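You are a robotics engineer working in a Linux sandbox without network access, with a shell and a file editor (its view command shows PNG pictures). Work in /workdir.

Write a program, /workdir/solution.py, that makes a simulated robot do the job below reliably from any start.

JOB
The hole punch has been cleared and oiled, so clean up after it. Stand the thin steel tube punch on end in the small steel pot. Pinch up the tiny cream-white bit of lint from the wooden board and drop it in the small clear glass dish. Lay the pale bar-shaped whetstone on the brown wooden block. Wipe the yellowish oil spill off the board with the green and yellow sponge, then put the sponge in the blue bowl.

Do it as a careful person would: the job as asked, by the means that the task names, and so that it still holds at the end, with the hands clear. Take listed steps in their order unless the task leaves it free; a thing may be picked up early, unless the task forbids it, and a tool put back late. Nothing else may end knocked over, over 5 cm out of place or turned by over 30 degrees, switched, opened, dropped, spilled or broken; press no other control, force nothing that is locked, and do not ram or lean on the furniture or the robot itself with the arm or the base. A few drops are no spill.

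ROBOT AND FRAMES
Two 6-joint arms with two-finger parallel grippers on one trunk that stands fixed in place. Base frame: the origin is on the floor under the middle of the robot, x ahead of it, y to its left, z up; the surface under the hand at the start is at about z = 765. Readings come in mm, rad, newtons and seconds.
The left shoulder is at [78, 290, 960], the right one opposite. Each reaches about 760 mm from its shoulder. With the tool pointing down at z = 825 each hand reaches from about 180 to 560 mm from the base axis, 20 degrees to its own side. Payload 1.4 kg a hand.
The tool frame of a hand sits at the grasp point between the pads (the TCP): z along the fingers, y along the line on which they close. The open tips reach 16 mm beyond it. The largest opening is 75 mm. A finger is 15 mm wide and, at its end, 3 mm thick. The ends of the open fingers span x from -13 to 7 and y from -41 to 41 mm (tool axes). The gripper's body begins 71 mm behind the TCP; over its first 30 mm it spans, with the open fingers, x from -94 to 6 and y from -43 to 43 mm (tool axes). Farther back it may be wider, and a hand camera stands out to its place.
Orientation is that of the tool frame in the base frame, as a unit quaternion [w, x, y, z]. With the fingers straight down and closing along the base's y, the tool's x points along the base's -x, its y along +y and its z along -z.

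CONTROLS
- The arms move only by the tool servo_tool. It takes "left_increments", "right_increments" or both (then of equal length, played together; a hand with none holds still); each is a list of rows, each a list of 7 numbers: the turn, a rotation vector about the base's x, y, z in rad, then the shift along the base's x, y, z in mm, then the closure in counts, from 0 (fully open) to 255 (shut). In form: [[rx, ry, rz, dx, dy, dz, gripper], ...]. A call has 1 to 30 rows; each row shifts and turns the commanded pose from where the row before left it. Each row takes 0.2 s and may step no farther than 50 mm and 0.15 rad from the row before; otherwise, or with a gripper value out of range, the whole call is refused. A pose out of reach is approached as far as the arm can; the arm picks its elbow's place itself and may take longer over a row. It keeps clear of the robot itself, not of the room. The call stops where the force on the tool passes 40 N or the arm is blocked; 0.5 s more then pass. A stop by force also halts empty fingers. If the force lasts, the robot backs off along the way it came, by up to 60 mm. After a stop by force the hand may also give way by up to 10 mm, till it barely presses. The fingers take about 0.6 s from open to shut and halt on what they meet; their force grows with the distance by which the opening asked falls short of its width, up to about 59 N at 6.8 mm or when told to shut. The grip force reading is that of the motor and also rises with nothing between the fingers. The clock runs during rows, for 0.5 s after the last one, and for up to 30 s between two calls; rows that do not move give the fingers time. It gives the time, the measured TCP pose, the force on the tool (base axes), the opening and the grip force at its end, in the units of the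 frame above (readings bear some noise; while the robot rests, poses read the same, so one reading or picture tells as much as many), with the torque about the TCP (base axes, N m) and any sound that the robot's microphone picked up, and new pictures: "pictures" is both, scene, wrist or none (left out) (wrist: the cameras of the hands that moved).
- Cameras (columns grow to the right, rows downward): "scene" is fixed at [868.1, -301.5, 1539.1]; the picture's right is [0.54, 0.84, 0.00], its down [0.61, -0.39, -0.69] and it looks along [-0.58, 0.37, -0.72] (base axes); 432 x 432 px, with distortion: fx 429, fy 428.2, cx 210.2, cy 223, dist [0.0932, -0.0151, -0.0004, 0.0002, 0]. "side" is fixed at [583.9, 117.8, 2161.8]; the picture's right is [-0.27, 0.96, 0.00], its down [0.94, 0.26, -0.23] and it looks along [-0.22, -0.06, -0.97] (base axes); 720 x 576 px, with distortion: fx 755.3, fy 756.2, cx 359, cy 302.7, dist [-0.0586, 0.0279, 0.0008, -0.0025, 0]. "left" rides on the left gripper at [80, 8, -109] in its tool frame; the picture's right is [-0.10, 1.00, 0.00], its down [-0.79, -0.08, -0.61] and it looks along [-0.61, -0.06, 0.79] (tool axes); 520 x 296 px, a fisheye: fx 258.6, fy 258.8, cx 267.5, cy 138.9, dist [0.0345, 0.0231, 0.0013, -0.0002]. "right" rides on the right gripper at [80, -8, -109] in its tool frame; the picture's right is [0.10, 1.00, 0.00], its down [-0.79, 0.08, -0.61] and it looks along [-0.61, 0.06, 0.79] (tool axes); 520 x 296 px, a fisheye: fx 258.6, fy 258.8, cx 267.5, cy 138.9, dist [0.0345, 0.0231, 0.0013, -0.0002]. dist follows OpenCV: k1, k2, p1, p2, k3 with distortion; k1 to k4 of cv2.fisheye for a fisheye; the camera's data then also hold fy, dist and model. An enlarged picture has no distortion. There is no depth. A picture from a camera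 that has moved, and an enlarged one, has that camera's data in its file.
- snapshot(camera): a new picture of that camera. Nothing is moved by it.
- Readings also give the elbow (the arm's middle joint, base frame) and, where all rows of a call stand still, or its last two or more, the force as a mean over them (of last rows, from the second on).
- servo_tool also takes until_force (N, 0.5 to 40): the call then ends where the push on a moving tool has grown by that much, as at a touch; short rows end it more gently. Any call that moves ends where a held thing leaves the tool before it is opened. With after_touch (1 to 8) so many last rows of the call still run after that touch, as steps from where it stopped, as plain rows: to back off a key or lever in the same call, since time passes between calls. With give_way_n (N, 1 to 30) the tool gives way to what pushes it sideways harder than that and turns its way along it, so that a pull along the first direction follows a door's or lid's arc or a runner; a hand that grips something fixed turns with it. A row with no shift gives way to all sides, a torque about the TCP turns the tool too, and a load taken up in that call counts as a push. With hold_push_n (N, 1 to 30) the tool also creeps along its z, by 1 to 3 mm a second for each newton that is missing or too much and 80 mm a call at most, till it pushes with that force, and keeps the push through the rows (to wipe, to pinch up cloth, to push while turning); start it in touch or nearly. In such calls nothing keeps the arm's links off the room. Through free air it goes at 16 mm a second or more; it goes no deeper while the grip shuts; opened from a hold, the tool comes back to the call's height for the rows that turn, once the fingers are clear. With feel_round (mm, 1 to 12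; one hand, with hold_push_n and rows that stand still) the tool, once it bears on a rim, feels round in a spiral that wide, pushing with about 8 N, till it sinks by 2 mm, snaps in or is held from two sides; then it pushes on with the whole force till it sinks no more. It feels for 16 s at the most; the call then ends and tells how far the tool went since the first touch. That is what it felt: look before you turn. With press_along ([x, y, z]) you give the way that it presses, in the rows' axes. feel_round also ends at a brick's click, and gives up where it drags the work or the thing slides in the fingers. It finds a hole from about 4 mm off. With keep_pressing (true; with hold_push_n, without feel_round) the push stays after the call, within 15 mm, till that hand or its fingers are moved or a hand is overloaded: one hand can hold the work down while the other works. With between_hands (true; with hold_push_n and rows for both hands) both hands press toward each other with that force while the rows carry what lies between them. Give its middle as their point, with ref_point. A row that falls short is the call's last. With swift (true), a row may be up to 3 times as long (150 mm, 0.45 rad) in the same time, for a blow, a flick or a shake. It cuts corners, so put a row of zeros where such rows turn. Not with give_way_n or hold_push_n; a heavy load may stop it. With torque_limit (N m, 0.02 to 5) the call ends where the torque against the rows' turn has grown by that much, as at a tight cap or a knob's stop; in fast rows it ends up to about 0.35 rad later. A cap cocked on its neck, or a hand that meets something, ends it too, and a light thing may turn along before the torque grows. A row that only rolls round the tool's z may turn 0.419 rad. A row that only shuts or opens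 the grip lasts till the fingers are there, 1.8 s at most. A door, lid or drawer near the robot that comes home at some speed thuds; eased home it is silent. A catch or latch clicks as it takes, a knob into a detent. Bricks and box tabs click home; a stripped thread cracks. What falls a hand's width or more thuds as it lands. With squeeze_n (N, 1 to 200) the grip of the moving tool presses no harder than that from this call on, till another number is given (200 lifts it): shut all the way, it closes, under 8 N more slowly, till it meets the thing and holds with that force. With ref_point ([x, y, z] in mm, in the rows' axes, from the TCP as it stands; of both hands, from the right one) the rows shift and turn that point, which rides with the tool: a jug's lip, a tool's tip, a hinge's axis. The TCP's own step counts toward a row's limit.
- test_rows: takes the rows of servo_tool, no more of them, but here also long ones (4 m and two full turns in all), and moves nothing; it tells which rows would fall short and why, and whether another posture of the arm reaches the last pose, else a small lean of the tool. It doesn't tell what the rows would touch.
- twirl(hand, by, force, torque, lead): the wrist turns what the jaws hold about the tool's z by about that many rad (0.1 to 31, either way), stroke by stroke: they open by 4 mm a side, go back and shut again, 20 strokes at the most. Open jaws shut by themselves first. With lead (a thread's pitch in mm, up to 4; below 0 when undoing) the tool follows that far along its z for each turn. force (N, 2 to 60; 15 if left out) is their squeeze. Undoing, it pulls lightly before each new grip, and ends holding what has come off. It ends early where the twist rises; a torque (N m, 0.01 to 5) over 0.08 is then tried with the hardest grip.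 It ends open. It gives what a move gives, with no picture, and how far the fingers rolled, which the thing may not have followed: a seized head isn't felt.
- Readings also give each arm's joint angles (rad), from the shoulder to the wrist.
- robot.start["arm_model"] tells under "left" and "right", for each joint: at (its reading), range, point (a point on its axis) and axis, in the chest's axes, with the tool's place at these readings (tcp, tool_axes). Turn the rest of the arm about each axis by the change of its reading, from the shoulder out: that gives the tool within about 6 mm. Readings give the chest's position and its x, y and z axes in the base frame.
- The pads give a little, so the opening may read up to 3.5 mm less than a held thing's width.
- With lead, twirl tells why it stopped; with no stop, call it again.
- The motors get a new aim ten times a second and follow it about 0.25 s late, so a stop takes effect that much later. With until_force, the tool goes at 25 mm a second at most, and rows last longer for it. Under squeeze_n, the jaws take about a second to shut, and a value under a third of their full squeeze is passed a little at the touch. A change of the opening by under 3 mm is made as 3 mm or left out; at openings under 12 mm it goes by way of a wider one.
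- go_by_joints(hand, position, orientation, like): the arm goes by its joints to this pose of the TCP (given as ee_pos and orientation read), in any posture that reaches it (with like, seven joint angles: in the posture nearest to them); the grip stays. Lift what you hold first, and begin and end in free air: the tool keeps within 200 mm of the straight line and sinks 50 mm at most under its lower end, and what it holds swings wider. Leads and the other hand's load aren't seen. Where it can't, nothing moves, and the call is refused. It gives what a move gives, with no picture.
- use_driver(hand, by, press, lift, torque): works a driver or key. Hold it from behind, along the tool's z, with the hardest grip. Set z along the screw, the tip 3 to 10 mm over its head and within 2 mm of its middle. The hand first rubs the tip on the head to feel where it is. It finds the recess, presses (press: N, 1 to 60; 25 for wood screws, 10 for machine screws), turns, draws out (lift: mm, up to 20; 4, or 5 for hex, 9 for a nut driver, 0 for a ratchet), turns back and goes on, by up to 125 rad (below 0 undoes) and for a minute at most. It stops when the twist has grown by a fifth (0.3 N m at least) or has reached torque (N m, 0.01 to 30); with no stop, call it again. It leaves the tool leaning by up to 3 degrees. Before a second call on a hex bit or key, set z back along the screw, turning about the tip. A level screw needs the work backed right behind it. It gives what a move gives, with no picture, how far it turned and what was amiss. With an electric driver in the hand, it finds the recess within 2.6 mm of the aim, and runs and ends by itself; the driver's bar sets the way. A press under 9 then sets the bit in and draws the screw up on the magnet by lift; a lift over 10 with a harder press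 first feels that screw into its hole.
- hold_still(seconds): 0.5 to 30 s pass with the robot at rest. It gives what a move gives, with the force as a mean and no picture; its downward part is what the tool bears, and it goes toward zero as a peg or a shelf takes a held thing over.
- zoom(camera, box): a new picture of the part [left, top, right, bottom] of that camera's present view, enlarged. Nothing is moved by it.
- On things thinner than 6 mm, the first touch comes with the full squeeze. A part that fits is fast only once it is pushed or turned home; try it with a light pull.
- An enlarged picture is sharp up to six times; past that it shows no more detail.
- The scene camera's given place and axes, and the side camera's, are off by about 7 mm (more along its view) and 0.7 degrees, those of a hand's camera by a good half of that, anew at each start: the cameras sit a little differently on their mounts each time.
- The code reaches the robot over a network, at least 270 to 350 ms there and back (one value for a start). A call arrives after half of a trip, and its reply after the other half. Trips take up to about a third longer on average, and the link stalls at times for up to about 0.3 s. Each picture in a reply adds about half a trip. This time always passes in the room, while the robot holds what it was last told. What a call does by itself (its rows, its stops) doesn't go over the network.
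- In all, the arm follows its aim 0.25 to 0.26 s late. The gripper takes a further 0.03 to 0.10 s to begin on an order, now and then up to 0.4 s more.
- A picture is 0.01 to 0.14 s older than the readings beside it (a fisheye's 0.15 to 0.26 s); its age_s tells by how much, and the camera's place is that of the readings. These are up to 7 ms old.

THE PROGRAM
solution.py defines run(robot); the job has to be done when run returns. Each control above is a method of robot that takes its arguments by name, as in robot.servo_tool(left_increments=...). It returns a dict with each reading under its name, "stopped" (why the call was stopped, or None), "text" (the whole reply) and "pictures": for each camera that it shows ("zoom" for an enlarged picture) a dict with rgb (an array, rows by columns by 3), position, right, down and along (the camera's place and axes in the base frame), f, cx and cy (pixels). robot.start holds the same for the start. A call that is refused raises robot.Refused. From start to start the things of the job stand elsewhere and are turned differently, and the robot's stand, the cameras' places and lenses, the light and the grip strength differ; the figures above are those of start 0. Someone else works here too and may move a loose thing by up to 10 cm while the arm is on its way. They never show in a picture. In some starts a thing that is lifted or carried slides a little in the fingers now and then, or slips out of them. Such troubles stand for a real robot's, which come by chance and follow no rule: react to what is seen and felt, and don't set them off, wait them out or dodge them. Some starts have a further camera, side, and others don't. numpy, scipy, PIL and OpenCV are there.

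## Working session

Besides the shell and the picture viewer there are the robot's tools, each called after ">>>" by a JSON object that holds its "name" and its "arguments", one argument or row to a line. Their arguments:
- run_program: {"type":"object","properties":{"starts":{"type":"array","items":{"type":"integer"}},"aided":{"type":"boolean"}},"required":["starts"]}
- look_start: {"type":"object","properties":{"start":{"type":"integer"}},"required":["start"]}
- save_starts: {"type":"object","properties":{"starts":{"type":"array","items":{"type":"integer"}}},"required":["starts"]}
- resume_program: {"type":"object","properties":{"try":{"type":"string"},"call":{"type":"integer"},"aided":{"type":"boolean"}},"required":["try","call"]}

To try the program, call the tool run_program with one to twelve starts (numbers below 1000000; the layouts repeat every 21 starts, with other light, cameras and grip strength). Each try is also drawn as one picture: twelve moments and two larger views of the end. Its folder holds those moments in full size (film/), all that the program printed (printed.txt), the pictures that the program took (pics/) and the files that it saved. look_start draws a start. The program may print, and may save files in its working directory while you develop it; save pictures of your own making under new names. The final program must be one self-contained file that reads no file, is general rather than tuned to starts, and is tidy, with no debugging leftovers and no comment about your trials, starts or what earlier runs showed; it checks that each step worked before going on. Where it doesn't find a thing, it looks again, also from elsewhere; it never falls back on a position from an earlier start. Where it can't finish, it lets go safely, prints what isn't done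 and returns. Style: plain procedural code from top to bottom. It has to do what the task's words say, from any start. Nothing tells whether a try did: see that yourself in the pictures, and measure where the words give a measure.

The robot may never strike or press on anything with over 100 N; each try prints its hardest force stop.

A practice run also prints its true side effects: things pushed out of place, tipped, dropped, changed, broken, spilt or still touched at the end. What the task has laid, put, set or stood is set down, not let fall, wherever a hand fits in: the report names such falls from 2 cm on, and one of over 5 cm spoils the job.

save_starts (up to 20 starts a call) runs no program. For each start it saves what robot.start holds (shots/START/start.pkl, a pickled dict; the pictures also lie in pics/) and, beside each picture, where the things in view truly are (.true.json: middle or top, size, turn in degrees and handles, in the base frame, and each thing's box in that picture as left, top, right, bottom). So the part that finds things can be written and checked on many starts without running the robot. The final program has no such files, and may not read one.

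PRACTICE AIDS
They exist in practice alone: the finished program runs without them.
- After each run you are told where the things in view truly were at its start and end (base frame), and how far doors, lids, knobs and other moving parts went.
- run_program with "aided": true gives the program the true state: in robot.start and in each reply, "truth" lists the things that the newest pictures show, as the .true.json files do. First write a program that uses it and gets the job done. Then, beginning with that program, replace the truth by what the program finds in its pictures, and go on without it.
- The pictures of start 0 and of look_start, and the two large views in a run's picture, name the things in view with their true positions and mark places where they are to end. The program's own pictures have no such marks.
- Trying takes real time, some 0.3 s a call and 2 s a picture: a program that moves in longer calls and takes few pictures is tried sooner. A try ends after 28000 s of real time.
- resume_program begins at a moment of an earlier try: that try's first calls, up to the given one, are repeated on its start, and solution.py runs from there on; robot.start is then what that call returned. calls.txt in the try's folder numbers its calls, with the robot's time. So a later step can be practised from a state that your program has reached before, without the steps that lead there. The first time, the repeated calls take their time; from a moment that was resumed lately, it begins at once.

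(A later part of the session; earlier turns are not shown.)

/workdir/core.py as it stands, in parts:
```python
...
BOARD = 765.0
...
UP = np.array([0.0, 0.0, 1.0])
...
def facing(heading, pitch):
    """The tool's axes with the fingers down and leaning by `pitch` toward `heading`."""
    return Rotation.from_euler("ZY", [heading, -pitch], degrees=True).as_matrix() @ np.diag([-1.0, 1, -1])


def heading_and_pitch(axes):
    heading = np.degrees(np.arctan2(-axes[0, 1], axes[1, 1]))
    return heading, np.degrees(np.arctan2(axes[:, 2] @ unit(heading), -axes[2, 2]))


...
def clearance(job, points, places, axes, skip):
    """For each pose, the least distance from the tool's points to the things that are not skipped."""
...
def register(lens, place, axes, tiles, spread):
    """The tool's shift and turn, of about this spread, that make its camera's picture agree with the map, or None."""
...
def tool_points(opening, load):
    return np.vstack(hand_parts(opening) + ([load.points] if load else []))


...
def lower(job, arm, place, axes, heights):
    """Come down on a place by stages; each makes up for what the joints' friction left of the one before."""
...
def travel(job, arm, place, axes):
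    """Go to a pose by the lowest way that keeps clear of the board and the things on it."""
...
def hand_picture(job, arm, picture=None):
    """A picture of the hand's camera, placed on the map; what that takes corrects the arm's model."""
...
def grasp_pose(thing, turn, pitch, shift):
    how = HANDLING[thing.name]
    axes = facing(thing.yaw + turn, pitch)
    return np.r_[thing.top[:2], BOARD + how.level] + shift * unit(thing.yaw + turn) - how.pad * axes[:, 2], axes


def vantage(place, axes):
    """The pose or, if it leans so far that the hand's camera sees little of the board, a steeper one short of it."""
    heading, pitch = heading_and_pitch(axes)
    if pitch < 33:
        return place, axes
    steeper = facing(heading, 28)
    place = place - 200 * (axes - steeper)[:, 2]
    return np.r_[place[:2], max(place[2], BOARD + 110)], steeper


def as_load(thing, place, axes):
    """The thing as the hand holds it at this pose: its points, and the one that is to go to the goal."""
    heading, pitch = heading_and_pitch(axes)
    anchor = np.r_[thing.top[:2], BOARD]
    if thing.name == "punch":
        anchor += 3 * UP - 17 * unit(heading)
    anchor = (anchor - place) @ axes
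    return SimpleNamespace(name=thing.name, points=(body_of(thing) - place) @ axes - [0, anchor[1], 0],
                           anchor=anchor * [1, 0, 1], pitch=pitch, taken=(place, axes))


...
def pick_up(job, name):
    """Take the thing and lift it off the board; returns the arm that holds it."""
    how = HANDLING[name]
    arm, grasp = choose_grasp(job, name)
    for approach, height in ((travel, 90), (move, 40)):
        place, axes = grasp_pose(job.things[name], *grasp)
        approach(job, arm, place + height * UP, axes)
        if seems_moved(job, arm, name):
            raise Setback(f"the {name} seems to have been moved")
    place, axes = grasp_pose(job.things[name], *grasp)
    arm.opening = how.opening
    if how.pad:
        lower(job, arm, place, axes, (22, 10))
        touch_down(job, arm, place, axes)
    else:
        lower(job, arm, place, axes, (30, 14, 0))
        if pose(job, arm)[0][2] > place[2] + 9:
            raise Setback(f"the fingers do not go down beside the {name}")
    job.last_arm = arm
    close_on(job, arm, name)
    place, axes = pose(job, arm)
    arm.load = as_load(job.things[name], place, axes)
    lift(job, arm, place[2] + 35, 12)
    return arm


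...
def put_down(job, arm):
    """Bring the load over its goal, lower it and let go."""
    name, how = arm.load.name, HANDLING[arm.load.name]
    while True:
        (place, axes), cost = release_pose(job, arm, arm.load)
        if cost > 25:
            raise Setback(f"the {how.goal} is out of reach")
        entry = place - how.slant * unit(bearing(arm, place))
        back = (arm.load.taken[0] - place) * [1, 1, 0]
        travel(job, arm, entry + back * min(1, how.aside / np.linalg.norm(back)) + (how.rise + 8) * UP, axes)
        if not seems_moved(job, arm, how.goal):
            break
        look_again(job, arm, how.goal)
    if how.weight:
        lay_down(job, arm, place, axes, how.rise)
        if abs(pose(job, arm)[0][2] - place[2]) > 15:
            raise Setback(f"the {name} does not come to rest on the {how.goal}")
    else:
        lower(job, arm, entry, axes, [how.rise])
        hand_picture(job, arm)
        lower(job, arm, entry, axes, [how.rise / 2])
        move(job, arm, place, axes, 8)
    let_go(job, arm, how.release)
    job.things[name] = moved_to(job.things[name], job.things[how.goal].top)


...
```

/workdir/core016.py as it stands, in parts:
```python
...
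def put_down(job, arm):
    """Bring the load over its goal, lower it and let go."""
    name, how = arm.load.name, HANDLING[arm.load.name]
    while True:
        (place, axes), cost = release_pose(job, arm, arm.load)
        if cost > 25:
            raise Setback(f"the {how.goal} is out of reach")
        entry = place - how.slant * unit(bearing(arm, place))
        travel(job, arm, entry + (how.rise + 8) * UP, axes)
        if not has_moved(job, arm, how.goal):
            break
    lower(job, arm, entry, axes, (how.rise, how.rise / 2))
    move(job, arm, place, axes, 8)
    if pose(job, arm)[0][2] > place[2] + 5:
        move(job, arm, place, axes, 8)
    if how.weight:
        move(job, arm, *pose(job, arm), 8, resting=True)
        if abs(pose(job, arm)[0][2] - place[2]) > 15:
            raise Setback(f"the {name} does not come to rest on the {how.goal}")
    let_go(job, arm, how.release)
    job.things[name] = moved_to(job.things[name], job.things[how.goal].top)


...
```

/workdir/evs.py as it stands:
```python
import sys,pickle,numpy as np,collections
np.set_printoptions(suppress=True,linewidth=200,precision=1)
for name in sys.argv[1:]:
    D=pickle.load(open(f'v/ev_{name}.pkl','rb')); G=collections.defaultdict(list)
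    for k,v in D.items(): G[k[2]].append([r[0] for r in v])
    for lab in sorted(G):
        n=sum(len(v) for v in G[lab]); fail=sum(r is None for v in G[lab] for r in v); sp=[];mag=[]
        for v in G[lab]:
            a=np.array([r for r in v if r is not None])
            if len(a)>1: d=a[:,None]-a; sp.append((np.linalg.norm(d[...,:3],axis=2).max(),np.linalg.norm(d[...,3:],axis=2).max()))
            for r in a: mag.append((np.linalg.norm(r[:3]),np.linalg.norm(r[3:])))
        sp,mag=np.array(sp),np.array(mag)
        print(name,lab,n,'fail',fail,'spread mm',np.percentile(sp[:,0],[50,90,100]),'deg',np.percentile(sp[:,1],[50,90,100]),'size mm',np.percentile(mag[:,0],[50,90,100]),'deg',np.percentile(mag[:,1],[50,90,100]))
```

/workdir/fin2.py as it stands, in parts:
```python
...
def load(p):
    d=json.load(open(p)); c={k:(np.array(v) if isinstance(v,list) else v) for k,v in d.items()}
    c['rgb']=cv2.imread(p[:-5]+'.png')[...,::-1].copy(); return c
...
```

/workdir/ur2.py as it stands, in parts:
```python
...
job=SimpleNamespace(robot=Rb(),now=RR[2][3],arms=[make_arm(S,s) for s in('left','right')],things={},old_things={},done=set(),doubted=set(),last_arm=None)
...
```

```bash
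cd /workdir && python - <<'E'
s=open('core.py').read()
a=s.index('def vantage'); b=s.index('def as_load')
s=s[:a]+'''def vantage(place, axes, most_pitch):
    """The pose or, if it leans much more than that, a steeper one short of it, which shows more of the board."""
    heading, pitch = heading_and_pitch(axes)
    if pitch < most_pitch + 5:
        return place, axes
    steeper = facing(heading, most_pitch)
    return np.r_[place[:2] - 200 * (axes - steeper)[:2, 2], max(place[2], BOARD + 110)], steeper


'''+s[b:]
old='''    for approach, height in ((travel, 90), (move, 40)):
        place, axes = grasp_pose(job.things[name], *grasp)
        approach(job, arm, place + height * UP, axes)
'''
new='''    for height, most_pitch in ((90, 28), (40, 90)):
        place, axes = grasp_pose(job.things[name], *grasp)
        travel(job, arm, *vantage(place + height * UP, axes, most_pitch))
'''
assert old in s; s=s.replace(old,new)
old='''    arm.opening = how.opening
    if how.pad:
'''
new='''    room = clearance(job, tool_points(how.opening, None), place[None], axes[None], (name,))[0]
    arm.opening = how.opening + (np.clip(room - 10, 0, 12) if name == "stone" else 0)
    if how.pad:
'''
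assert old in s; s=s.replace(old,new)
old='''        travel(job, arm, entry + back * min(1, how.aside / np.linalg.norm(back)) + (how.rise + 8) * UP, axes)
'''
new='''        lookout = entry + back * min(1, how.aside / np.linalg.norm(back)) + (how.rise + 8) * UP
        travel(job, arm, *vantage(lookout, axes, 90 if how.weight else 28))
'''
assert old in s; s=s.replace(old,new)
old='''        lower(job, arm, entry, axes, [how.rise])
        hand_picture(job, arm)
'''
new='''        travel(job, arm, entry + (how.rise + 8) * UP, axes)
        lower(job, arm, entry, axes, [how.rise])
        hand_picture(job, arm)
'''
assert old in s; s=s.replace(old,new)
open('core.py','w').write(s)
E
awk 'length>120{print FILENAME": "FNR}' core.py; python -m pyflakes core.py 2>/dev/null
cat >> rv2.py <<'E'
import core as K
def v8(lens,place,axes,job,spread,info=None): return K.register(lens,place,axes,job.tiles,spread)
E
export OMP_NUM_THREADS=1 OPENBLAS_NUM_THREADS=1; timeout 500 python ev.py v8 v8 start0,punch2,punch3,punch4,stone2 2 ::4; python evs.py v8; python - <<'E'
import pickle,numpy as np
A=pickle.load(open('v/ev_v8.pkl','rb'));B=pickle.load(open('v/ev_v2n.pkl','rb'))
d=[np.abs(a[0]-b[0]).max() for k in A if k in B for a,b in zip(A[k],B[k]) if a[0] is not None and b[0] is not None]
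print(len(d),np.percentile(d,[50,90,100]), sum((a[0] is None)!=(b[0] is None) for k in A if k in B for a,b in zip(A[k],B[k])))
E
cat ur2.py
```

```text
v8 93 s
v8 ('punch', 2) 26 fail 0 spread mm [1.6 3.1 5.6] deg [0.8 1.6 2. ] size mm [2.8 5.8 7.8] deg [0.7 2.2 3.4]
v8 ('punch', 3) 26 fail 3 spread mm [0.7 2.3 2.3] deg [0.1 0.4 0.5] size mm [ 8.2 11.1 12.2] deg [1.5 2.1 2.3]
v8 ('punch', 4) 16 fail 1 spread mm [0.5 2.5 3.4] deg [0.1 0.6 0.9] size mm [ 2.6  9.7 13.7] deg [0.5 2.4 3.2]
v8 ('start', 0) 52 fail 0 spread mm [0.7 1.9 3.1] deg [0.1 0.5 0.6] size mm [15.3 27.4 34.2] deg [3.  6.5 7. ]
v8 ('stone', 2) 32 fail 7 spread mm [0.4 1.  1.1] deg [0.1 0.5 0.7] size mm [ 1.9  2.7 11.1] deg [0.4 0.7 1.8]
141 [0.39102145 1.36114424 4.72991474] 4
from ur import *
def eul(R): return Rotation.from_matrix(R@np.diag([-1.,1,-1])).as_euler('ZYX',degrees=True)*[1,-1,1]
run='050_start84013'; RR=rec('051_start84013'); R0=RR[0]; S=dict(R0[3]); S['pictures']=R0[4]
Z=[load(p) for p in surveys2(run)[0][1]]
class Rb:
    start=S
    def zoom(s,**k): return {'pictures':{'zoom':Z.pop(0)}}
job=SimpleNamespace(robot=Rb(),now=RR[2][3],arms=[make_arm(S,s) for s in('left','right')],things={},old_things={},done=set(),doubted=set(),last_arm=None)
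job.tiles=scene_pictures(job,WORK_AREA,330); job.edges=board_edges(job.tiles); job.old_tiles=job.tiles; job.now=S; L={}
for a in job.arms:
    hand_picture(job,a,S['pictures'][a.side]); Rr=Rotation.from_quat(np.roll(S[a.side+'_orientation'],-1)).as_matrix()
    L[a.side]=carried(S['pictures'][a.side],Rr.T,-Rr.T@S[a.side+'_ee_pos'])
find_all(job); arm=job.arms[1]; print(job.things['punch'],job.things['pot'])
pickle.dump((job.tiles,job.things,job.edges),open('v/u.pkl','wb'))
def show(f):
    p,R=pose(job,arm); print(f,'read',job.now['right_ee_pos'],eul(Rotation.from_quat(np.roll(job.now['right_orientation'],-1)).as_matrix()),'map',p,eul(R),'err',np.degrees(arm.error[:6]),arm.error[6:])
for f in ('015','017'):
    pic=load(f'runs/{run}/pics/{f}_right.json'); job.now=reading(arm,S,pic,L['right'],75); show(f)
    cam=hand_picture(job,arm,pic); show(f)
    new=find(job,'punch',without_others(job,[cam],plainer_than(job,'punch')),job.things['punch'],12,0,0.22); print(new)
    if new: job.things['punch']=new
job.now={**S,'right_ee_pos': np.array([371.9, -169.0, 774.5]), 'right_orientation': [-0.23, -0.492, 0.836, -0.072],'right_width': 5.4,'right_joint angles': [0.531, 1.077, 0.0, 1.218, 1.312, 1.714, -0.501]}
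show('grip'); print('plan',grasp_pose(job.things['punch'],0,-28,17)[0]); arm.load=as_load(job.things['punch'],*pose(job,arm)); print(arm.load.anchor,arm.load.pitch)
(p,R),c=release_pose(job,arm,arm.load); print('release',p,eul(R),c)
for f in ('036','039'):
    pic=load(f'runs/{run}/pics/{f}_right.json'); job.now=reading(arm,S,pic,L['right'],5.4); show(f)
    cam=hand_picture(job,arm,pic); show(f); p,R=pose(job,arm); print('   anchor at',p+R@arm.load.anchor)
print('-----')
import core
tiles=job.tiles
def dbg(lens,place,axes,tiles,draw=None):
    def camera(change): return carried(lens, turned(change[3:]) @ axes, place + change[:3])
    change=np.zeros(6); area=around(place+70*axes[:,2],230+(place[2]-BOARD)/2); out=[]
    for step, half, search, stride, tolerance in ((2.5, 12, 26, 5, 4), (2.5, 12, 8, 6, 2.5), (1.25, 18, 5, 10, 1.5)):
        pairs=matching_spots(camera(change),tiles,level_grid(area,BOARD,step),half,search,stride); n=len(pairs)
        if n<20: out.append((n,)); break
        agree=cv2.findHomography(pairs[:,0,:2],pairs[:,1,:2],cv2.RANSAC,tolerance,maxIters=3000)[1].ravel()>0
        pixels=project(camera(change),pairs[:,0])
        if draw is not None:
            im=cv2.resize(lens['rgb'][...,::-1],None,fx=1,fy=1).copy(); p1=project(camera(change),pairs[:,1])
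            for a,b,g in zip(pixels,p1,agree): cv2.line(im,tuple(a.astype(int).tolist()),tuple(b.astype(int).tolist()),(0,255,0) if g else (0,0,255),1); cv2.circle(im,tuple(a.astype(int).tolist()),1,(0,255,0) if g else (0,0,255),-1)
            draw.append(im)
        pairs,pixels=pairs[agree],pixels[agree]
        change=least_squares(lambda c: np.r_[(project(camera(c), pairs[:, 1]) - pixels).ravel(), c[:3] / 6, c[3:] * 40],change, loss="soft_l1", x_scale=[2] * 3 + [0.01] * 3).x
        out.append((n,int(agree.sum()),change[:3].round(1).tolist(),np.degrees(change[3:]).round(1).tolist()))
    return out
arm.load=None; rows=[]
for f,w,e in (('015',75,[-0.8,1.4,0.5,2.1,3.1,-1.7,35.8,3.,-0.2]),('017',75,[-0.4,1.5,0.4,2.,5.1,0.6,35.2,13.9,-0.3])):
    pic=load(f'runs/{run}/pics/{f}_right.json'); job.now=reading(arm,S,pic,L['right'],w); arm.error=np.r_[np.radians(e[:6]),e[6:]]
    lens=hide(carried(dict(L['right'],rgb=pic['rgb']),np.eye(3),arm.mount),hand_parts(w)[:3],4); p,R=pose(job,arm); rng=np.random.default_rng(0)
    for i in range(7):
        D=[] if i==0 else None
        print(f,dbg(lens,p+rng.normal(0,0.7,3),turned(rng.normal(0,0.003,3))@R,tiles,D))
        if D: rows.append(np.hstack(D+[D[0]*0]*(3-len(D))))
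cv2.imwrite('v/a.png',np.vstack(rows))
```

```bash
cd /workdir && export OMP_NUM_THREADS=1 OPENBLAS_NUM_THREADS=1; head -5 ur.py rv.py; sed '/^print(.-----.)/,$d' ur2.py > ur3.py; python ur3.py 2>&1 | tail -20; cat core.py shim.py > solution.py; cat lg.sh sm.sh
```

```text
==> ur.py <==
# offline replay of the hand pictures of an unaided run (start readings from a logged run of the same start)
import sys,glob,os,core
from fin2 import *
np.set_printoptions(suppress=True,linewidth=200,precision=1)
def tool_of(pic,lens0):

==> rv.py <==
import pickle,numpy as np
from core import *
from mont import mont
def rec(run): return pickle.load(open(f'runs/{run}/rec.pkl','rb'))
def surveys(R):
015 read [ 375.5 -158.5  871.9] [ 60.5 -22.7   0.1] map [ 409.7 -172.5  869.9] [ 62.3 -27.7   0. ] err [-0.8  1.4  0.5  2.1  3.3 -1.5] [35.4  4.1 -0.3]
  reg (array([0.7, 5.8, 2. ]), array([-0.2, -2.1, -0.5]))
015 read [ 375.5 -158.5  871.9] [ 60.5 -22.7   0.1] map [ 410.4 -166.7  872. ] [ 60.8 -26.9  -2.2] err [-0.5  1.1  0.3  1.3  4.1 -0.3] [32.3  7.7  0.4]
namespace(name='punch', top=array([ 387.8, -204.8,  768. ]), yaw=np.float64(57.0), score=0.3389888107776642)
017 read [ 371.5 -171.6  819.7] [ 57.1 -24.5   1.5] map [ 404.9 -180.4  820.1] [ 57.5 -28.6  -0.8] err [-0.5  1.1  0.3  1.3  4.1 -0.3] [32.3  7.7  0.4]
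  reg (array([ 1.4,  3.4, -2.2]), array([-0.5, -0.5,  1.4]))
017 read [ 371.5 -171.6  819.7] [ 57.1 -24.5   1.5] map [ 406.3 -176.9  818. ] [ 58.4 -28.7  -1.6] err [-0.2  1.3  0.3  0.7  5.2 -1. ] [30.9 11.2 -0.3]
namespace(name='punch', top=array([ 396.2, -191.2,  768. ]), yaw=np.float64(63.0), score=0.4892818033695221)
grip read [ 371.9 -169.   774.5] [ 62.6 -27.1   6.8] map [ 406.5 -174.3  772.8] [ 64.5 -31.4   4.2] err [-0.2  1.3  0.3  0.7  5.2 -1. ] [30.9 11.2 -0.3]
plan [ 406.5 -171.1  779.6]
[28.8  0.  23.3] -31.508793968311046
release [ 662.3 -182.4  823. ] [11.1 55.   0. ] 8.469614677644385e-13
036 read [ 563.7 -170.7  913.2] [ 9.9 52.5  7.1] map [ 594.3 -177.6  897.4] [11.3 50.4  0.6] err [-0.2  1.3  0.3  0.7  5.2 -1. ] [30.9 11.2 -0.3]
  reg (array([-1.7,  7.2, -1.2]), array([2.6, 2.6, 2.9]))
036 read [ 563.7 -170.7  913.2] [ 9.9 52.5  7.1] map [ 592.1 -170.6  896.6] [10.7 48.3  5.2] err [-0.1  1.1  0.1  3.   1.1 -0.4] [38.3  6.9  2. ]
   anchor at [ 590.  -168.8  859.6]
039 read [ 639.9 -172.5  910.8] [ 9.  53.3  7.6] map [ 668.2 -172.1  892.6] [ 9.6 49.1  5.8] err [-0.1  1.1  0.1  3.   1.1 -0.4] [38.3  6.9  2. ]
  reg (array([-0.7,  2.5,  1.1]), array([-0.1,  0. , -0.1]))
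039 read [ 639.9 -172.5  910.8] [ 9.  53.3  7.6] map [ 667.5 -169.6  893.8] [ 9.6 49.1  5.7] err [ 0.   1.   0.1  3.2  1.3 -0.3] [37.9  8.9  2.3]
   anchor at [ 665.8 -167.5  856.8]
# lg.sh RUN from to [width]
awk -v a=$2 -v b=$3 '/^[0-9]/{n=$1} n>=a&&n<=b' runs/$1/log.txt | sed -E 's/ +/ /g; s/\[ /[/g; s/\.([] ])/\1/g; s/pick_up/pu/; s/put_down/pd/; s/ el [0-9.]+//' | cut -c1-${4:-170}
# sm.sh RUN from to : terse log
bash lg.sh $1 $2 $3 400 | grep -v "find .* none" | grep -v -E "^ find (${4:-bowl|sponge|block|stone|dish|oil|pot|lint|punch}) s" | sed -E 's/ t[0-9.]+ [0-9]+ d \[[^]]*\]//; s/ tilt ([0-9]+) \[[^]]*\]/ \1/; s/\.0//g; s/, / /g; s/; the commanded pose is now the measured one//; s/stopped in row/STOP/' | cut -c1-175
```

>>> {"name": "run_program", "arguments": {
  "starts": [84013,52509,115518,172,179,181]
}}

```text
start 84013: the program ran to its end; ended at 341 s after 173 calls; force stops 0; side effects: none; picture: runs/054_start84013/film.png
truly, at the start (base frame, mm): fine hole punch middle [368.0, -190.0, 768.0], turned 64.0 degrees; tool pot middle [635.0, -185.0, 790.0], turned 13.0 degrees; glass dish middle [500.0, 63.0, 774.0], turned -90.0 degrees; whetstone middle [599.0, 180.0, 788.0], turned 0.0 degrees; burnishing block middle [601.0, -35.0, 776.0], turned -105.0 degrees; sponge middle [350.0, 361.0, 781.0]; water bowl middle [603.0, 348.0, 793.0], turned 19.0 degrees; cobbler's hammer middle [501.0, -348.0, 778.0], turned 46.0 degrees; looped strap middle [609.0, -233.0, 773.0], its own corners [[260.0, -155.0, 763.0], [485.0, -531.0, 791.0], [766.0, -278.0, 765.0], [767.0, -113.0, 766.0]], 96% lying open; stitched belt middle [415.0, -420.0, 775.0], its own corners [[394.0, 66.0, 766.0], [350.0, -916.0, 770.0], [466.0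, -693.0, 779.0], [429.0, -266.0, 766.0]], 100% lying open
truly, at the end (base frame, mm): fine hole punch middle [654.0, -184.0, 808.0], turned 5.0 degrees; tool pot middle [635.0, -185.0, 790.0], turned 13.0 degrees; glass dish middle [500.0, 63.0, 774.0], turned -90.0 degrees; whetstone middle [605.0, -35.0, 809.0], turned -14.0 degrees; burnishing block middle [601.0, -35.0, 776.0], turned -105.0 degrees; sponge middle [603.0, 348.0, 800.0]; water bowl middle [603.0, 348.0, 793.0], turned 19.0 degrees; stitched belt middle [415.0, -420.0, 775.0], its own corners [[394.0, 66.0, 766.0], [350.0, -916.0, 770.0], [466.0, -693.0, 779.0], [429.0, -266.0, 766.0]], 100% lying open; belt blank middle [451.0, -598.0, 716.0], its own corners [[719.0, -448.0, 785.0], [224.0, -558.0, 366.0], [632.0, -668.0, 777.0], [700.0, -658.0, 778.0]], 99% lying open; belt blank middle [474.0, -557.0, 721.0], its own corners [[900.0, -534.0, 773.0], [240.0, -517.0, 418.0], [245.0, -568.0, 715.0], [470.0, -581.0, 779.0]], 100% lying open; belt blank middle [488.0, -515.0, 734.0], its own corners [[911.0, -514.0, 771.0], [273.0, -516.0, 758.0], [276.0, -435.0, 464.0], [912.0, -532.0, 772.0]], 100% lying open; belt blank middle [498.0, -571.0, 730.0], its own corners [[915.0, -544.0, 772.0], [232.0, -534.0, 436.0], [230.0, -584.0, 670.0], [400.0, -608.0, 782.0]], 100% lying open; belt blank middle [494.0, -507.0, 728.0], its own corners [[847.0, -480.0, 768.0], [247.0, -485.0, 436.0], [266.0, -533.0, 751.0], [936.0, -504.0, 770.0]], 100% lying open; belt blank middle [487.0, -572.0, 720.0], its own corners [[920.0, -575.0, 769.0], [266.0, -452.0, 442.0], [345.0, -613.0, 772.0], [801.0, -607.0, 767.0]], 100% lying open; belt blank middle [485.0, -598.0, 721.0], its own corners [[911.0, -589.0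, 770.0], [244.0, -517.0, 441.0], [243.0, -534.0, 436.0], [825.0, -630.0, 766.0]], 100% lying open; belt blank middle [495.0, -541.0, 724.0], its own corners [[948.0, -555.0, 771.0], [260.0, -466.0, 409.0], [253.0, -482.0, 406.0], [587.0, -568.0, 779.0]], 100% lying open
truly, parts that move: spark wheel turns from 0 (shut) to 360 (open) degrees: -0 at the start, -0 to -0 on the way, -0 at the end; gas lever slides from 0 (shut) to 3 (open) mm: -0 at the start, -0 to -0 on the way, -0 at the end
All done.

start 52509: the program ran to its end; ended at 369 s after 187 calls; force stops 0; side effects: none; picture: runs/054_start52509/film.png
truly, at the start (base frame, mm): fine hole punch middle [368.0, -290.0, 768.0], turned 64.0 degrees; tool pot middle [611.0, -233.0, 793.0], turned -69.0 degrees; glass dish middle [500.0, -37.0, 774.0], turned -90.0 degrees; whetstone middle [599.0, 80.0, 788.0], turned 0.0 degrees; burnishing block middle [613.0, -115.0, 776.0], turned -144.0 degrees; sponge middle [352.0, 279.0, 781.0]; water bowl middle [598.0, 275.0, 793.0], turned -159.0 degrees; cobbler's hammer middle [501.0, -448.0, 778.0], turned 46.0 degrees; looped strap middle [604.0, -332.0, 774.0], its own corners [[254.0, -258.0, 761.0], [485.0, -631.0, 791.0], [766.0, -377.0, 765.0], [755.0, -215.0, 766.0]], 96% lying open
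truly, at the end (base frame, mm): fine hole punch middle [633.0, -243.0, 808.0], turned -64.0 degrees; tool pot middle [614.0, -232.0, 793.0], turned -68.0 degrees; glass dish middle [500.0, -37.0, 774.0], turned -90.0 degrees; whetstone middle [618.0, -109.0, 809.0], turned 35.0 degrees; burnishing block middle [613.0, -115.0, 776.0], turned -144.0 degrees; sponge middle [599.0, 275.0, 800.0]; water bowl middle [598.0, 275.0, 793.0], turned -159.0 degrees; stitched belt middle [415.0, -520.0, 775.0], its own corners [[394.0, -34.0, 766.0], [350.0, -1016.0, 770.0], [466.0, -793.0, 779.0], [429.0, -366.0, 766.0]], 100% lying open; brown paper middle [420.0, 751.0, 769.0], its own corners [[348.0, 810.0, 774.0], [388.0, 676.0, 780.0], [478.0, 687.0, 785.0], [463.0, 835.0, 774.0]], 100% lying open; belt blank middle [488.0, -615.0, 734.0], its own corners [[911.0, -614.0, 771.0], [273.0, -616.0, 758.0], [276.0, -535.0, 464.0], [912.0, -632.0, 772.0]], 100% lying open; belt blank middle [494.0, -607.0, 728.0], its own corners [[847.0, -580.0, 768.0], [247.0, -585.0, 436.0], [266.0, -633.0, 751.0], [936.0, -604.0, 770.0]], 100% lying open; cobbler's hammer middle [501.0, -448.0, 778.0], turned 46.0 degrees; belt blank middle [474.0, -657.0, 721.0], its own corners [[900.0, -634.0, 773.0], [240.0, -617.0, 418.0], [245.0, -668.0, 715.0], [470.0, -681.0, 779.0]], 100% lying open; belt blank middle [509.0, -572.0, 726.0], its own corners [[627.0, -539.0, 781.0], [461.0, -604.0, 797.0], [289.0, -529.0, 424.0], [961.0, -578.0, 764.0]], 100% lying open; belt blank middle [506.0, -609.0, 737.0], its own corners [[919.0, -587.0, 766.0], [295.0, -559.0, 505.0], [295.0, -577.0, 502.0], [679.0, -624.0, 767.0]], 100% lying open; belt blank middle [500.0, -612.0, 722.0], its own corners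 [[941.0, -607.0, 768.0], [284.0, -499.0, 433.0], [284.0, -516.0, 427.0], [942.0, -624.0, 762.0]], 100% lying open
truly, parts that move: spark wheel turns from 0 (shut) to 360 (open) degrees: -0 at the start, -0 to -0 on the way, -0 at the end; gas lever slides from 0 (shut) to 3 (open) mm: -0 at the start, -0 to -0 on the way, -0 at the end
Setback with the stone: the block is not plain to see
All done.

start 115518: the program ran to its end; ended at 377 s after 171 calls; force stops 0; side effects: none; picture: runs/054_start115518/film.png
truly, at the start (base frame, mm): fine hole punch middle [368.0, -240.0, 768.0], turned 64.0 degrees; tool pot middle [511.0, -217.0, 790.0], turned -17.0 degrees; glass dish middle [500.0, 13.0, 774.0], turned -90.0 degrees; whetstone middle [599.0, 130.0, 788.0], turned 0.0 degrees; burnishing block middle [636.0, -95.0, 776.0], turned -8.0 degrees; sponge middle [326.0, 261.0, 781.0]; water bowl middle [570.0, 236.0, 793.0], turned -178.0 degrees
truly, at the end (base frame, mm): fine hole punch middle [529.0, -215.0, 808.0], turned 7.0 degrees; tool pot middle [511.0, -217.0, 790.0], turned -17.0 degrees; bit of lint middle [506.0, 10.0, 773.0], turned -79.0 degrees; glass dish middle [500.0, 13.0, 774.0], turned -90.0 degrees; whetstone middle [636.0, -96.0, 809.0], turned -38.0 degrees; burnishing block middle [636.0, -95.0, 776.0], turned -9.0 degrees; sponge middle [569.0, 249.0, 801.0]; water bowl middle [567.0, 249.0, 793.0], turned 176.0 degrees; stitched belt middle [415.0, -470.0, 775.0], its own corners [[394.0, 16.0, 766.0], [350.0, -966.0, 770.0], [466.0, -743.0, 779.0], [430.0, -316.0, 766.0]], 100% lying open; belt blank middle [488.0, -565.0, 734.0], its own corners [[911.0, -563.0, 771.0], [273.0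, -566.0, 758.0], [276.0, -485.0, 464.0], [912.0, -581.0, 772.0]], 100% lying open; belt blank middle [494.0, -557.0, 728.0], its own corners [[848.0, -530.0, 768.0], [247.0, -535.0, 436.0], [266.0, -583.0, 751.0], [937.0, -554.0, 770.0]], 100% lying open; belt blank middle [474.0, -607.0, 721.0], its own corners [[900.0, -584.0, 773.0], [240.0, -567.0, 418.0], [245.0, -618.0, 715.0], [470.0, -631.0, 779.0]], 100% lying open; belt blank middle [451.0, -648.0, 716.0], its own corners [[719.0, -498.0, 785.0], [224.0, -608.0, 366.0], [632.0, -718.0, 777.0], [700.0, -707.0, 778.0]], 99% lying open; belt blank middle [500.0, -584.0, 731.0], its own corners [[926.0, -572.0, 770.0], [276.0, -478.0, 482.0], [269.0, -577.0, 671.0], [808.0, -606.0, 767.0]], 100% lying open; belt blank middle [495.0, -591.0, 724.0], its own corners [[949.0, -605.0, 771.0], [260.0, -516.0, 409.0], [253.0, -532.0, 406.0], [587.0, -618.0, 779.0]], 100% lying open; belt blank middle [498.0, -621.0, 730.0], its own corners [[915.0, -594.0, 772.0], [232.0, -584.0, 436.0], [230.0, -634.0, 670.0], [400.0, -658.0, 782.0]], 100% lying open
Setback with the stone: the stone left the fingers
Setback with the stone: the fingers do not go down beside the stone
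All done.

start 172: the program ran to its end; ended at 289 s after 130 calls; force stops 0; side effects: none; picture: runs/054_start172/film.png
truly, at the start (base frame, mm): fine hole punch middle [368.0, -240.0, 768.0], turned 64.0 degrees; tool pot middle [636.0, -212.0, 790.0], turned -137.0 degrees; glass dish middle [500.0, 13.0, 774.0], turned -90.0 degrees; whetstone middle [599.0, 130.0, 788.0], turned 0.0 degrees; burnishing block middle [666.0, -61.0, 776.0], turned -104.0 degrees; sponge middle [403.0, 272.0, 781.0]; water bowl middle [601.0, 286.0, 793.0], turned -26.0 degrees
truly, at the end (base frame, mm): fine hole punch middle [653.0, -210.0, 807.0], turned 10.0 degrees; tool pot middle [636.0, -212.0, 790.0], turned -137.0 degrees; bit of lint middle [503.0, 12.0, 773.0], turned -78.0 degrees; glass dish middle [500.0, 13.0, 774.0], turned -90.0 degrees; whetstone middle [659.0, -54.0, 809.0], turned -32.0 degrees; burnishing block middle [666.0, -61.0, 776.0], turned -104.0 degrees; sponge middle [603.0, 286.0, 799.0]; water bowl middle [601.0, 286.0, 793.0], turned -26.0 degrees; stitched belt middle [415.0, -470.0, 775.0], its own corners [[394.0, 16.0, 766.0], [350.0, -966.0, 770.0], [466.0, -743.0, 779.0], [429.0, -316.0, 766.0]], 100% lying open; belt blank middle [451.0, -648.0, 716.0], its own corners [[719.0, -498.0, 785.0], [224.0, -608.0, 366.0], [632.0, -718.0, 777.0], [700.0, -708.0, 778.0]], 99% lying open; belt blank middle [474.0, -607.0, 721.0], its own corners [[900.0, -584.0, 773.0], [240.0, -567.0, 418.0], [245.0, -618.0, 715.0], [470.0, -631.0, 779.0]], 100% lying open; belt blank middle [488.0, -565.0, 734.0], its own corners [[911.0, -564.0, 771.0], [273.0, -566.0, 758.0], [276.0, -485.0, 464.0], [912.0, -582.0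, 772.0]], 100% lying open; belt blank middle [494.0, -557.0, 728.0], its own corners [[847.0, -530.0, 768.0], [247.0, -535.0, 436.0], [266.0, -583.0, 751.0], [936.0, -554.0, 770.0]], 100% lying open; belt blank middle [498.0, -621.0, 730.0], its own corners [[915.0, -594.0, 772.0], [232.0, -584.0, 436.0], [230.0, -634.0, 670.0], [400.0, -658.0, 782.0]], 100% lying open; belt blank middle [495.0, -591.0, 724.0], its own corners [[948.0, -605.0, 771.0], [260.0, -516.0, 409.0], [253.0, -532.0, 406.0], [587.0, -618.0, 779.0]], 100% lying open; belt blank middle [487.0, -622.0, 720.0], its own corners [[920.0, -625.0, 769.0], [266.0, -502.0, 442.0], [345.0, -663.0, 772.0], [801.0, -657.0, 767.0]], 100% lying open
truly, parts that move: spark wheel turns from 0 (shut) to 360 (open) degrees: -0 at the start, -0 to -0 on the way, -0 at the end; gas lever slides from 0 (shut) to 3 (open) mm: -0 at the start, -0 to -0 on the way, -0 at the end
All done.

start 179: the program ran to its end; ended at 287 s after 145 calls; force stops 0; side effects: none; picture: runs/054_start179/film.png
truly, at the start (base frame, mm): fine hole punch middle [368.0, -190.0, 768.0], turned 64.0 degrees; tool pot middle [650.0, -168.0, 790.0], turned 136.0 degrees; glass dish middle [500.0, 63.0, 774.0], turned -90.0 degrees; whetstone middle [599.0, 180.0, 788.0], turned 0.0 degrees; burnishing block middle [624.0, -33.0, 776.0], turned 163.0 degrees; sponge middle [369.0, 309.0, 781.0]; water bowl middle [580.0, 342.0, 793.0], turned -72.0 degrees; cobbler's hammer middle [501.0, -348.0, 778.0], turned 46.0 degrees
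truly, at the end (base frame, mm): fine hole punch middle [668.0, -167.0, 808.0], turned 6.0 degrees; tool pot middle [650.0, -168.0, 790.0], turned 135.0 degrees; glass dish middle [500.0, 63.0, 774.0], turned -90.0 degrees; whetstone middle [626.0, -38.0, 809.0], turned -24.0 degrees; burnishing block middle [624.0, -33.0, 776.0], turned 163.0 degrees; sponge middle [581.0, 342.0, 801.0]; water bowl middle [580.0, 342.0, 793.0], turned -72.0 degrees; stitched belt middle [415.0, -420.0, 775.0], its own corners [[394.0, 66.0, 766.0], [350.0, -916.0, 770.0], [466.0, -693.0, 779.0], [429.0, -266.0, 766.0]], 100% lying open; belt blank middle [451.0, -598.0, 716.0], its own corners [[719.0, -448.0, 785.0], [224.0, -558.0, 366.0], [632.0, -668.0, 777.0], [700.0, -658.0, 778.0]], 99% lying open; belt blank middle [474.0, -557.0, 721.0], its own corners [[900.0, -534.0, 773.0], [240.0, -517.0, 418.0], [245.0, -568.0, 715.0], [470.0, -581.0, 779.0]], 100% lying open; belt blank middle [488.0, -515.0, 734.0], its own corners [[911.0, -514.0, 771.0], [273.0, -516.0, 758.0], [276.0, -435.0, 464.0], [912.0, -532.0, 772.0]], 100% lying open; belt blank middle [494.0, -507.0, 728.0], its own corners [[847.0, -480.0, 768.0], [247.0, -485.0, 436.0], [266.0, -533.0, 751.0], [936.0, -504.0, 770.0]], 100% lying open; belt blank middle [498.0, -571.0, 730.0], its own corners [[915.0, -544.0, 772.0], [232.0, -534.0, 436.0], [230.0, -584.0, 670.0], [400.0, -608.0, 782.0]], 100% lying open; belt blank middle [487.0, -572.0, 720.0], its own corners [[920.0, -575.0, 769.0], [266.0, -452.0, 442.0], [345.0, -613.0, 772.0], [801.0, -607.0, 767.0]], 100% lying open; belt blank middle [485.0, -598.0, 721.0], its own corners [[911.0, -589.0, 770.0], [244.0, -517.0, 441.0], [243.0, -534.0, 436.0], [825.0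, -630.0, 766.0]], 100% lying open; belt blank middle [495.0, -541.0, 724.0], its own corners [[948.0, -555.0, 771.0], [260.0, -466.0, 409.0], [253.0, -482.0, 406.0], [587.0, -568.0, 779.0]], 100% lying open
truly, parts that move: spark wheel turns from 0 (shut) to 360 (open) degrees: -0 at the start, -0 to -0 on the way, -0 at the end; gas lever slides from 0 (shut) to 3 (open) mm: -0 at the start, -0 to -0 on the way, -0 at the end
All done.

start 181: the program ran to its end; ended at 292 s after 142 calls; force stops 0; side effects: none; picture: runs/054_start181/film.png
truly, at the start (base frame, mm): fine hole punch middle [368.0, -190.0, 768.0], turned 64.0 degrees; tool pot middle [635.0, -185.0, 790.0], turned 13.0 degrees; glass dish middle [500.0, 63.0, 774.0], turned -90.0 degrees; whetstone middle [599.0, 180.0, 788.0], turned 0.0 degrees; burnishing block middle [601.0, -35.0, 776.0], turned -105.0 degrees; sponge middle [350.0, 361.0, 781.0]; water bowl middle [603.0, 348.0, 793.0], turned 19.0 degrees; cobbler's hammer middle [501.0, -348.0, 778.0], turned 46.0 degrees; steel rule middle [584.0, 498.0, 762.0], turned 14.0 degrees; looped strap middle [609.0, -233.0, 773.0], its own corners [[260.0, -155.0, 763.0], [485.0, -531.0, 791.0], [766.0, -278.0, 765.0], [767.0, -113.0, 766.0]], 96% lying open
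truly, at the end (base frame, mm): fine hole punch middle [653.0, -182.0, 808.0], turned 11.0 degrees; tool pot middle [635.0, -185.0, 790.0], turned 13.0 degrees; glass dish middle [500.0, 63.0, 774.0], turned -90.0 degrees; whetstone middle [600.0, -33.0, 809.0], turned -12.0 degrees; burnishing block middle [601.0, -35.0, 776.0], turned -105.0 degrees; sponge middle [605.0, 348.0, 797.0]; water bowl middle [603.0, 348.0, 793.0], turned 19.0 degrees; stitched belt middle [415.0, -420.0, 775.0], its own corners [[394.0, 66.0, 766.0], [350.0, -916.0, 770.0], [466.0, -693.0, 779.0], [429.0, -266.0, 766.0]], 100% lying open; belt blank middle [451.0, -598.0, 716.0], its own corners [[719.0, -448.0, 785.0], [224.0, -558.0, 366.0], [632.0, -668.0, 777.0], [700.0, -658.0, 778.0]], 99% lying open; belt blank middle [474.0, -557.0, 721.0], its own corners [[900.0, -534.0, 773.0], [240.0, -517.0, 418.0], [245.0, -568.0, 715.0], [470.0, -581.0, 779.0]], 100% lying open; belt blank middle [488.0, -515.0, 734.0], its own corners [[911.0, -514.0, 771.0], [273.0, -516.0, 758.0], [276.0, -435.0, 464.0], [912.0, -532.0, 772.0]], 100% lying open; belt blank middle [498.0, -571.0, 730.0], its own corners [[915.0, -544.0, 772.0], [232.0, -534.0, 436.0], [230.0, -584.0, 670.0], [400.0, -608.0, 782.0]], 100% lying open; belt blank middle [494.0, -507.0, 728.0], its own corners [[847.0, -480.0, 768.0], [247.0, -485.0, 436.0], [266.0, -533.0, 751.0], [936.0, -504.0, 770.0]], 100% lying open; belt blank middle [487.0, -572.0, 720.0], its own corners [[920.0, -575.0, 769.0], [266.0, -452.0, 442.0], [345.0, -613.0, 772.0], [801.0, -607.0, 767.0]], 100% lying open; belt blank middle [485.0, -598.0, 721.0], its own corners [[911.0, -589.0, 770.0], [244.0, -517.0, 441.0], [243.0, -534.0, 436.0], [825.0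, -630.0, 766.0]], 100% lying open; belt blank middle [495.0, -541.0, 724.0], its own corners [[948.0, -555.0, 771.0], [260.0, -466.0, 409.0], [253.0, -482.0, 406.0], [587.0, -568.0, 779.0]], 100% lying open
truly, parts that move: spark wheel turns from 0 (shut) to 360 (open) degrees: -0 at the start, -0 to -0 on the way, -0 at the end; gas lever slides from 0 (shut) to 3 (open) mm: -0 at the start, -0 to -0 on the way, -0 at the end
All done.
```

```bash
cd /workdir && for s in 84013 52509 115518 172 179 181; do echo $s $(grep -c "register FAIL" runs/054_start$s/log.txt) $(grep -c "register" runs/054_start$s/log.txt); done; grep -n "choose_grasp\|is_in_place" runs/054_start115518/log.txt; grep -n -B1 "choose_grasp" runs/054_start115518/log.txt | head -0; awk '/is_in_place lint True/{f=1} /is_in_place stone True/{f=0} f' runs/054_start115518/log.txt | grep -v "find .* none" | grep -v -E "^ +find (bowl|sponge|block|dish|oil|pot|lint|punch) s" | sed -E 's/ +/ /g; s/\[ /[/g; s/\.([] ])/\1/g; s/pick_up/pu/; s/put_down/pd/; s/ el [0-9.]+//; s/ t[0-9.]+ [0-9]+ d \[[^]]*\]//; s/\.0//g' | cut -c1-170
```

```text
84013 1 18
52509 6 20
115518 2 21
172 0 17
179 0 17
181 0 17
14:   choose_grasp right (0, -28, 17)
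40:   is_in_place punch True cpu 39
53:   choose_grasp left (-45, 0, 0)
82:   is_in_place lint True cpu 53
91:   choose_grasp left (0, 55, 0)
109:   is_in_place stone False cpu 63
118:   choose_grasp left (0, 55, 0)
135:   is_in_place stone False cpu 72
144:   choose_grasp left (0, 55, -8)
165:   is_in_place stone True cpu 83
170:   choose_grasp left (0, 10, 0)
205:   is_in_place sponge True cpu 91
 is_in_place lint True cpu 53
 find stone s [604 118 810] 0 s0.79
 choose_grasp left (0, 55, 0)
68 pu/travel l p [533 124 905] [4 32 -5] F [-3 2 0] w 75 | to [534 118 887] err [2 -0 6] 1.2
 register [-0.3 1.2 0.2] [-0.4 -0.1 0 ]
 is_where_mapped stone True
71 pu/travel l p [599 126 876] [6 58 -7] F [-0 0 2] w 75 | to [604 118 857] err [-1 1 1] 0.4
72 pu/travel l p [599 125 853] [6 58 -7] F [-3 2 -1] w 75 | to [604 118 837] err [-1 1 -1] 0.2
 register [4.8 -1.5 -1.5] [0.2 -0.7 -0.6]
 is_where_mapped stone True
75 pu/lower l p [597 126 849] [7 58 -8] F [0 1 2] w 50 | to [604 118 827] err [2 0 3] 0.4
76 pu/lower l p [597 124 830] [7 58 -8] F [-2 1 1] w 50 | to [604 118 811] err [1 -1 -0] 0.2
77 pu/lower l p [601 122 826] [8 59 -9] F [-1 0 2] w 50 | to [604 118 797] err [5 -4 10] 1.7
78 pu/lower l p [602 123 824] [9 59 -9] F [-2 -0 4] w 49.8 | to [604 118 797] err [6 -1 9] 1.8
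79 pu/close_on/grip l p [601 124 824] [8 59 -9] F [-2 1 4] w 32.3 
80 pu/lift l p [615 119 895] [18 66 -19] F [-1 0 0] w 0 ['stopped in row 11 (left hand): the held thing left the tool; the commanded pose is now the measured one'] | to [
81 recover/let_go/grip l p [615 119 895] [18 66 -19] F [-0 1 -1] w 49.8 
82 recover/let_go l p [576 120 936] [18 66 -20] F [6 -3 0] w 49.8 | to [585 112 914] err [2 -0 2] 0.3
 recover done
83 survey/park/travel l p [197 531 967] [58 18 -1] F [-1 -3 -3] w 74.9 | to [209 513 960] err [-2 -2 -1] 0.3
 is_in_place stone False cpu 63
 find stone s [596 120.5 810 ] -2 s0.80
 choose_grasp left (0, 55, 0)
90 pu/travel l p [522 130 908] [3 32 -5] F [-3 0 0] w 74.9 | to [526 122 887] err [4 0 6] 1.2
 register [-6.3 3.3 4.3] [-0 0.6 0.6]
 is_where_mapped stone True
93 pu/travel l p [590 125 876] [5 58 -7] F [-0 0 1] w 74.9 | to [596 120 857] err [-1 1 4] 0.2
94 pu/travel l p [591 126 850] [5 58 -7] F [-6 3 2] w 74.9 | to [596 120 837] err [-1 1 -2] 0.3
 register FAIL
 is_where_mapped stone True
97 pu/lower l p [593 125 844] [5 58 -7] F [-3 1 2] w 49.8 | to [596 120 827] err [1 0 1] 0.2
98 pu/lower l p [594 124 829] [5 59 -7] F [-3 1 3] w 49.8 | to [596 120 811] err [1 -1 2] 0.4
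99 pu/lower l p [600 123 825] [6 60 -9] F [-2 1 4] w 49.8 | to [596 120 797] err [7 -2 12] 2.3
100 pu/lower l p [599 123 824] [6 60 -8] F [-7 1 6] w 49.8 | to [596 120 797] err [7 -2 11] 2.1
101 recover/let_go/grip l p [599 123 824] [6 60 -8] F [-4 1 6] w 49.8 
102 recover/let_go l p [545 128 836] [3 55 -5] F [0 -0 -0] w 49.8 | to [565 119 852] err [-17 5 -31] 5.2
 recover done
103 survey/park/travel/lift l p [546 130 874] [3 55 -6] F [-3 1 1] w 74.9 | to [548 124 861] err [1 1 -2] 0.4
104 survey/park/travel l p [202 535 963] [57 19 -1] F [-3 -5 -4] w 74.9 | to [209 513 960] err [-3 0 -1] 0.7
 is_in_place stone False cpu 72
 find stone s [596 120.5 810 ] -2 s0.83
 choose_grasp left (0, 55, -8)
111 pu/travel l p [520 125 905] [2 32 -5] F [-3 1 0] w 74.9 | to [518 122 887] err [4 -1 8] 1.1
 register [-0.7 -1 -0.8] [0.1 0.3 0 ]
 is_where_mapped stone True
114 pu/travel l p [584 126 874] [5 58 -7] F [2 -0 2] w 74.9 | to [588 121 857] err [-1 -0 0] 0.6
115 pu/travel l p [585 126 854] [5 59 -7] F [-1 2 1] w 74.9 | to [588 121 837] err [1 0 0] 0.2
 register FAIL
 is_where_mapped stone True
118 pu/lower l p [585 127 844] [5 59 -7] F [-0 0 2] w 49.8 | to [588 121 827] err [-0 0 0] 0.1
119 pu/lower l p [585 125 826] [5 59 -7] F [-1 0 2] w 49.8 | to [588 121 811] err [-0 -0 -1] 0.2
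120 pu/lower l p [585 125 816] [5 59 -7] F [1 -0 3] w 49.8 | to [588 121 797] err [-0 -1 1] 0.3
121 pu/close_on/grip l p [585 125 815] [5 59 -8] F [0 1 3] w 32.8 
122 pu/lift l p [592 124 864] [7 61 -10] F [2 -0 -4] w 32.5 | to [588 119 833] err [7 -2 13] 2.5
123 pd/travel l p [610 -23 876] [-34 59 0] F [-5 4 -4] w 32.2 | to [619 -31 856] err [-3 3 2] 1.9
 register [0.7 0.8 -5.4] [0.5 -0 -0.1]
 is_where_mapped block True
126 pd/lay_down l p [630 -105 855] [-30 61 -6] F [-3 2 2] w 32.2 
127 pd/let_go/grip l p [630 -105 855] [-30 61 -6] F [-2 1 2] w 50.3 
128 pd/let_go l p [598 -82 887] [-30 60 -6] F [2 -1 0] w 50.3 | to [608 -86 874] err [-2 2 -12] 1.2
129 survey/park/travel l p [204 535 972] [58 20 -2] F [-2 -3 -3] w 75 | to [209 513 960] err [-1 -1 3] 0.6
 find stone s [644 -106 832] -38 s0.64
```

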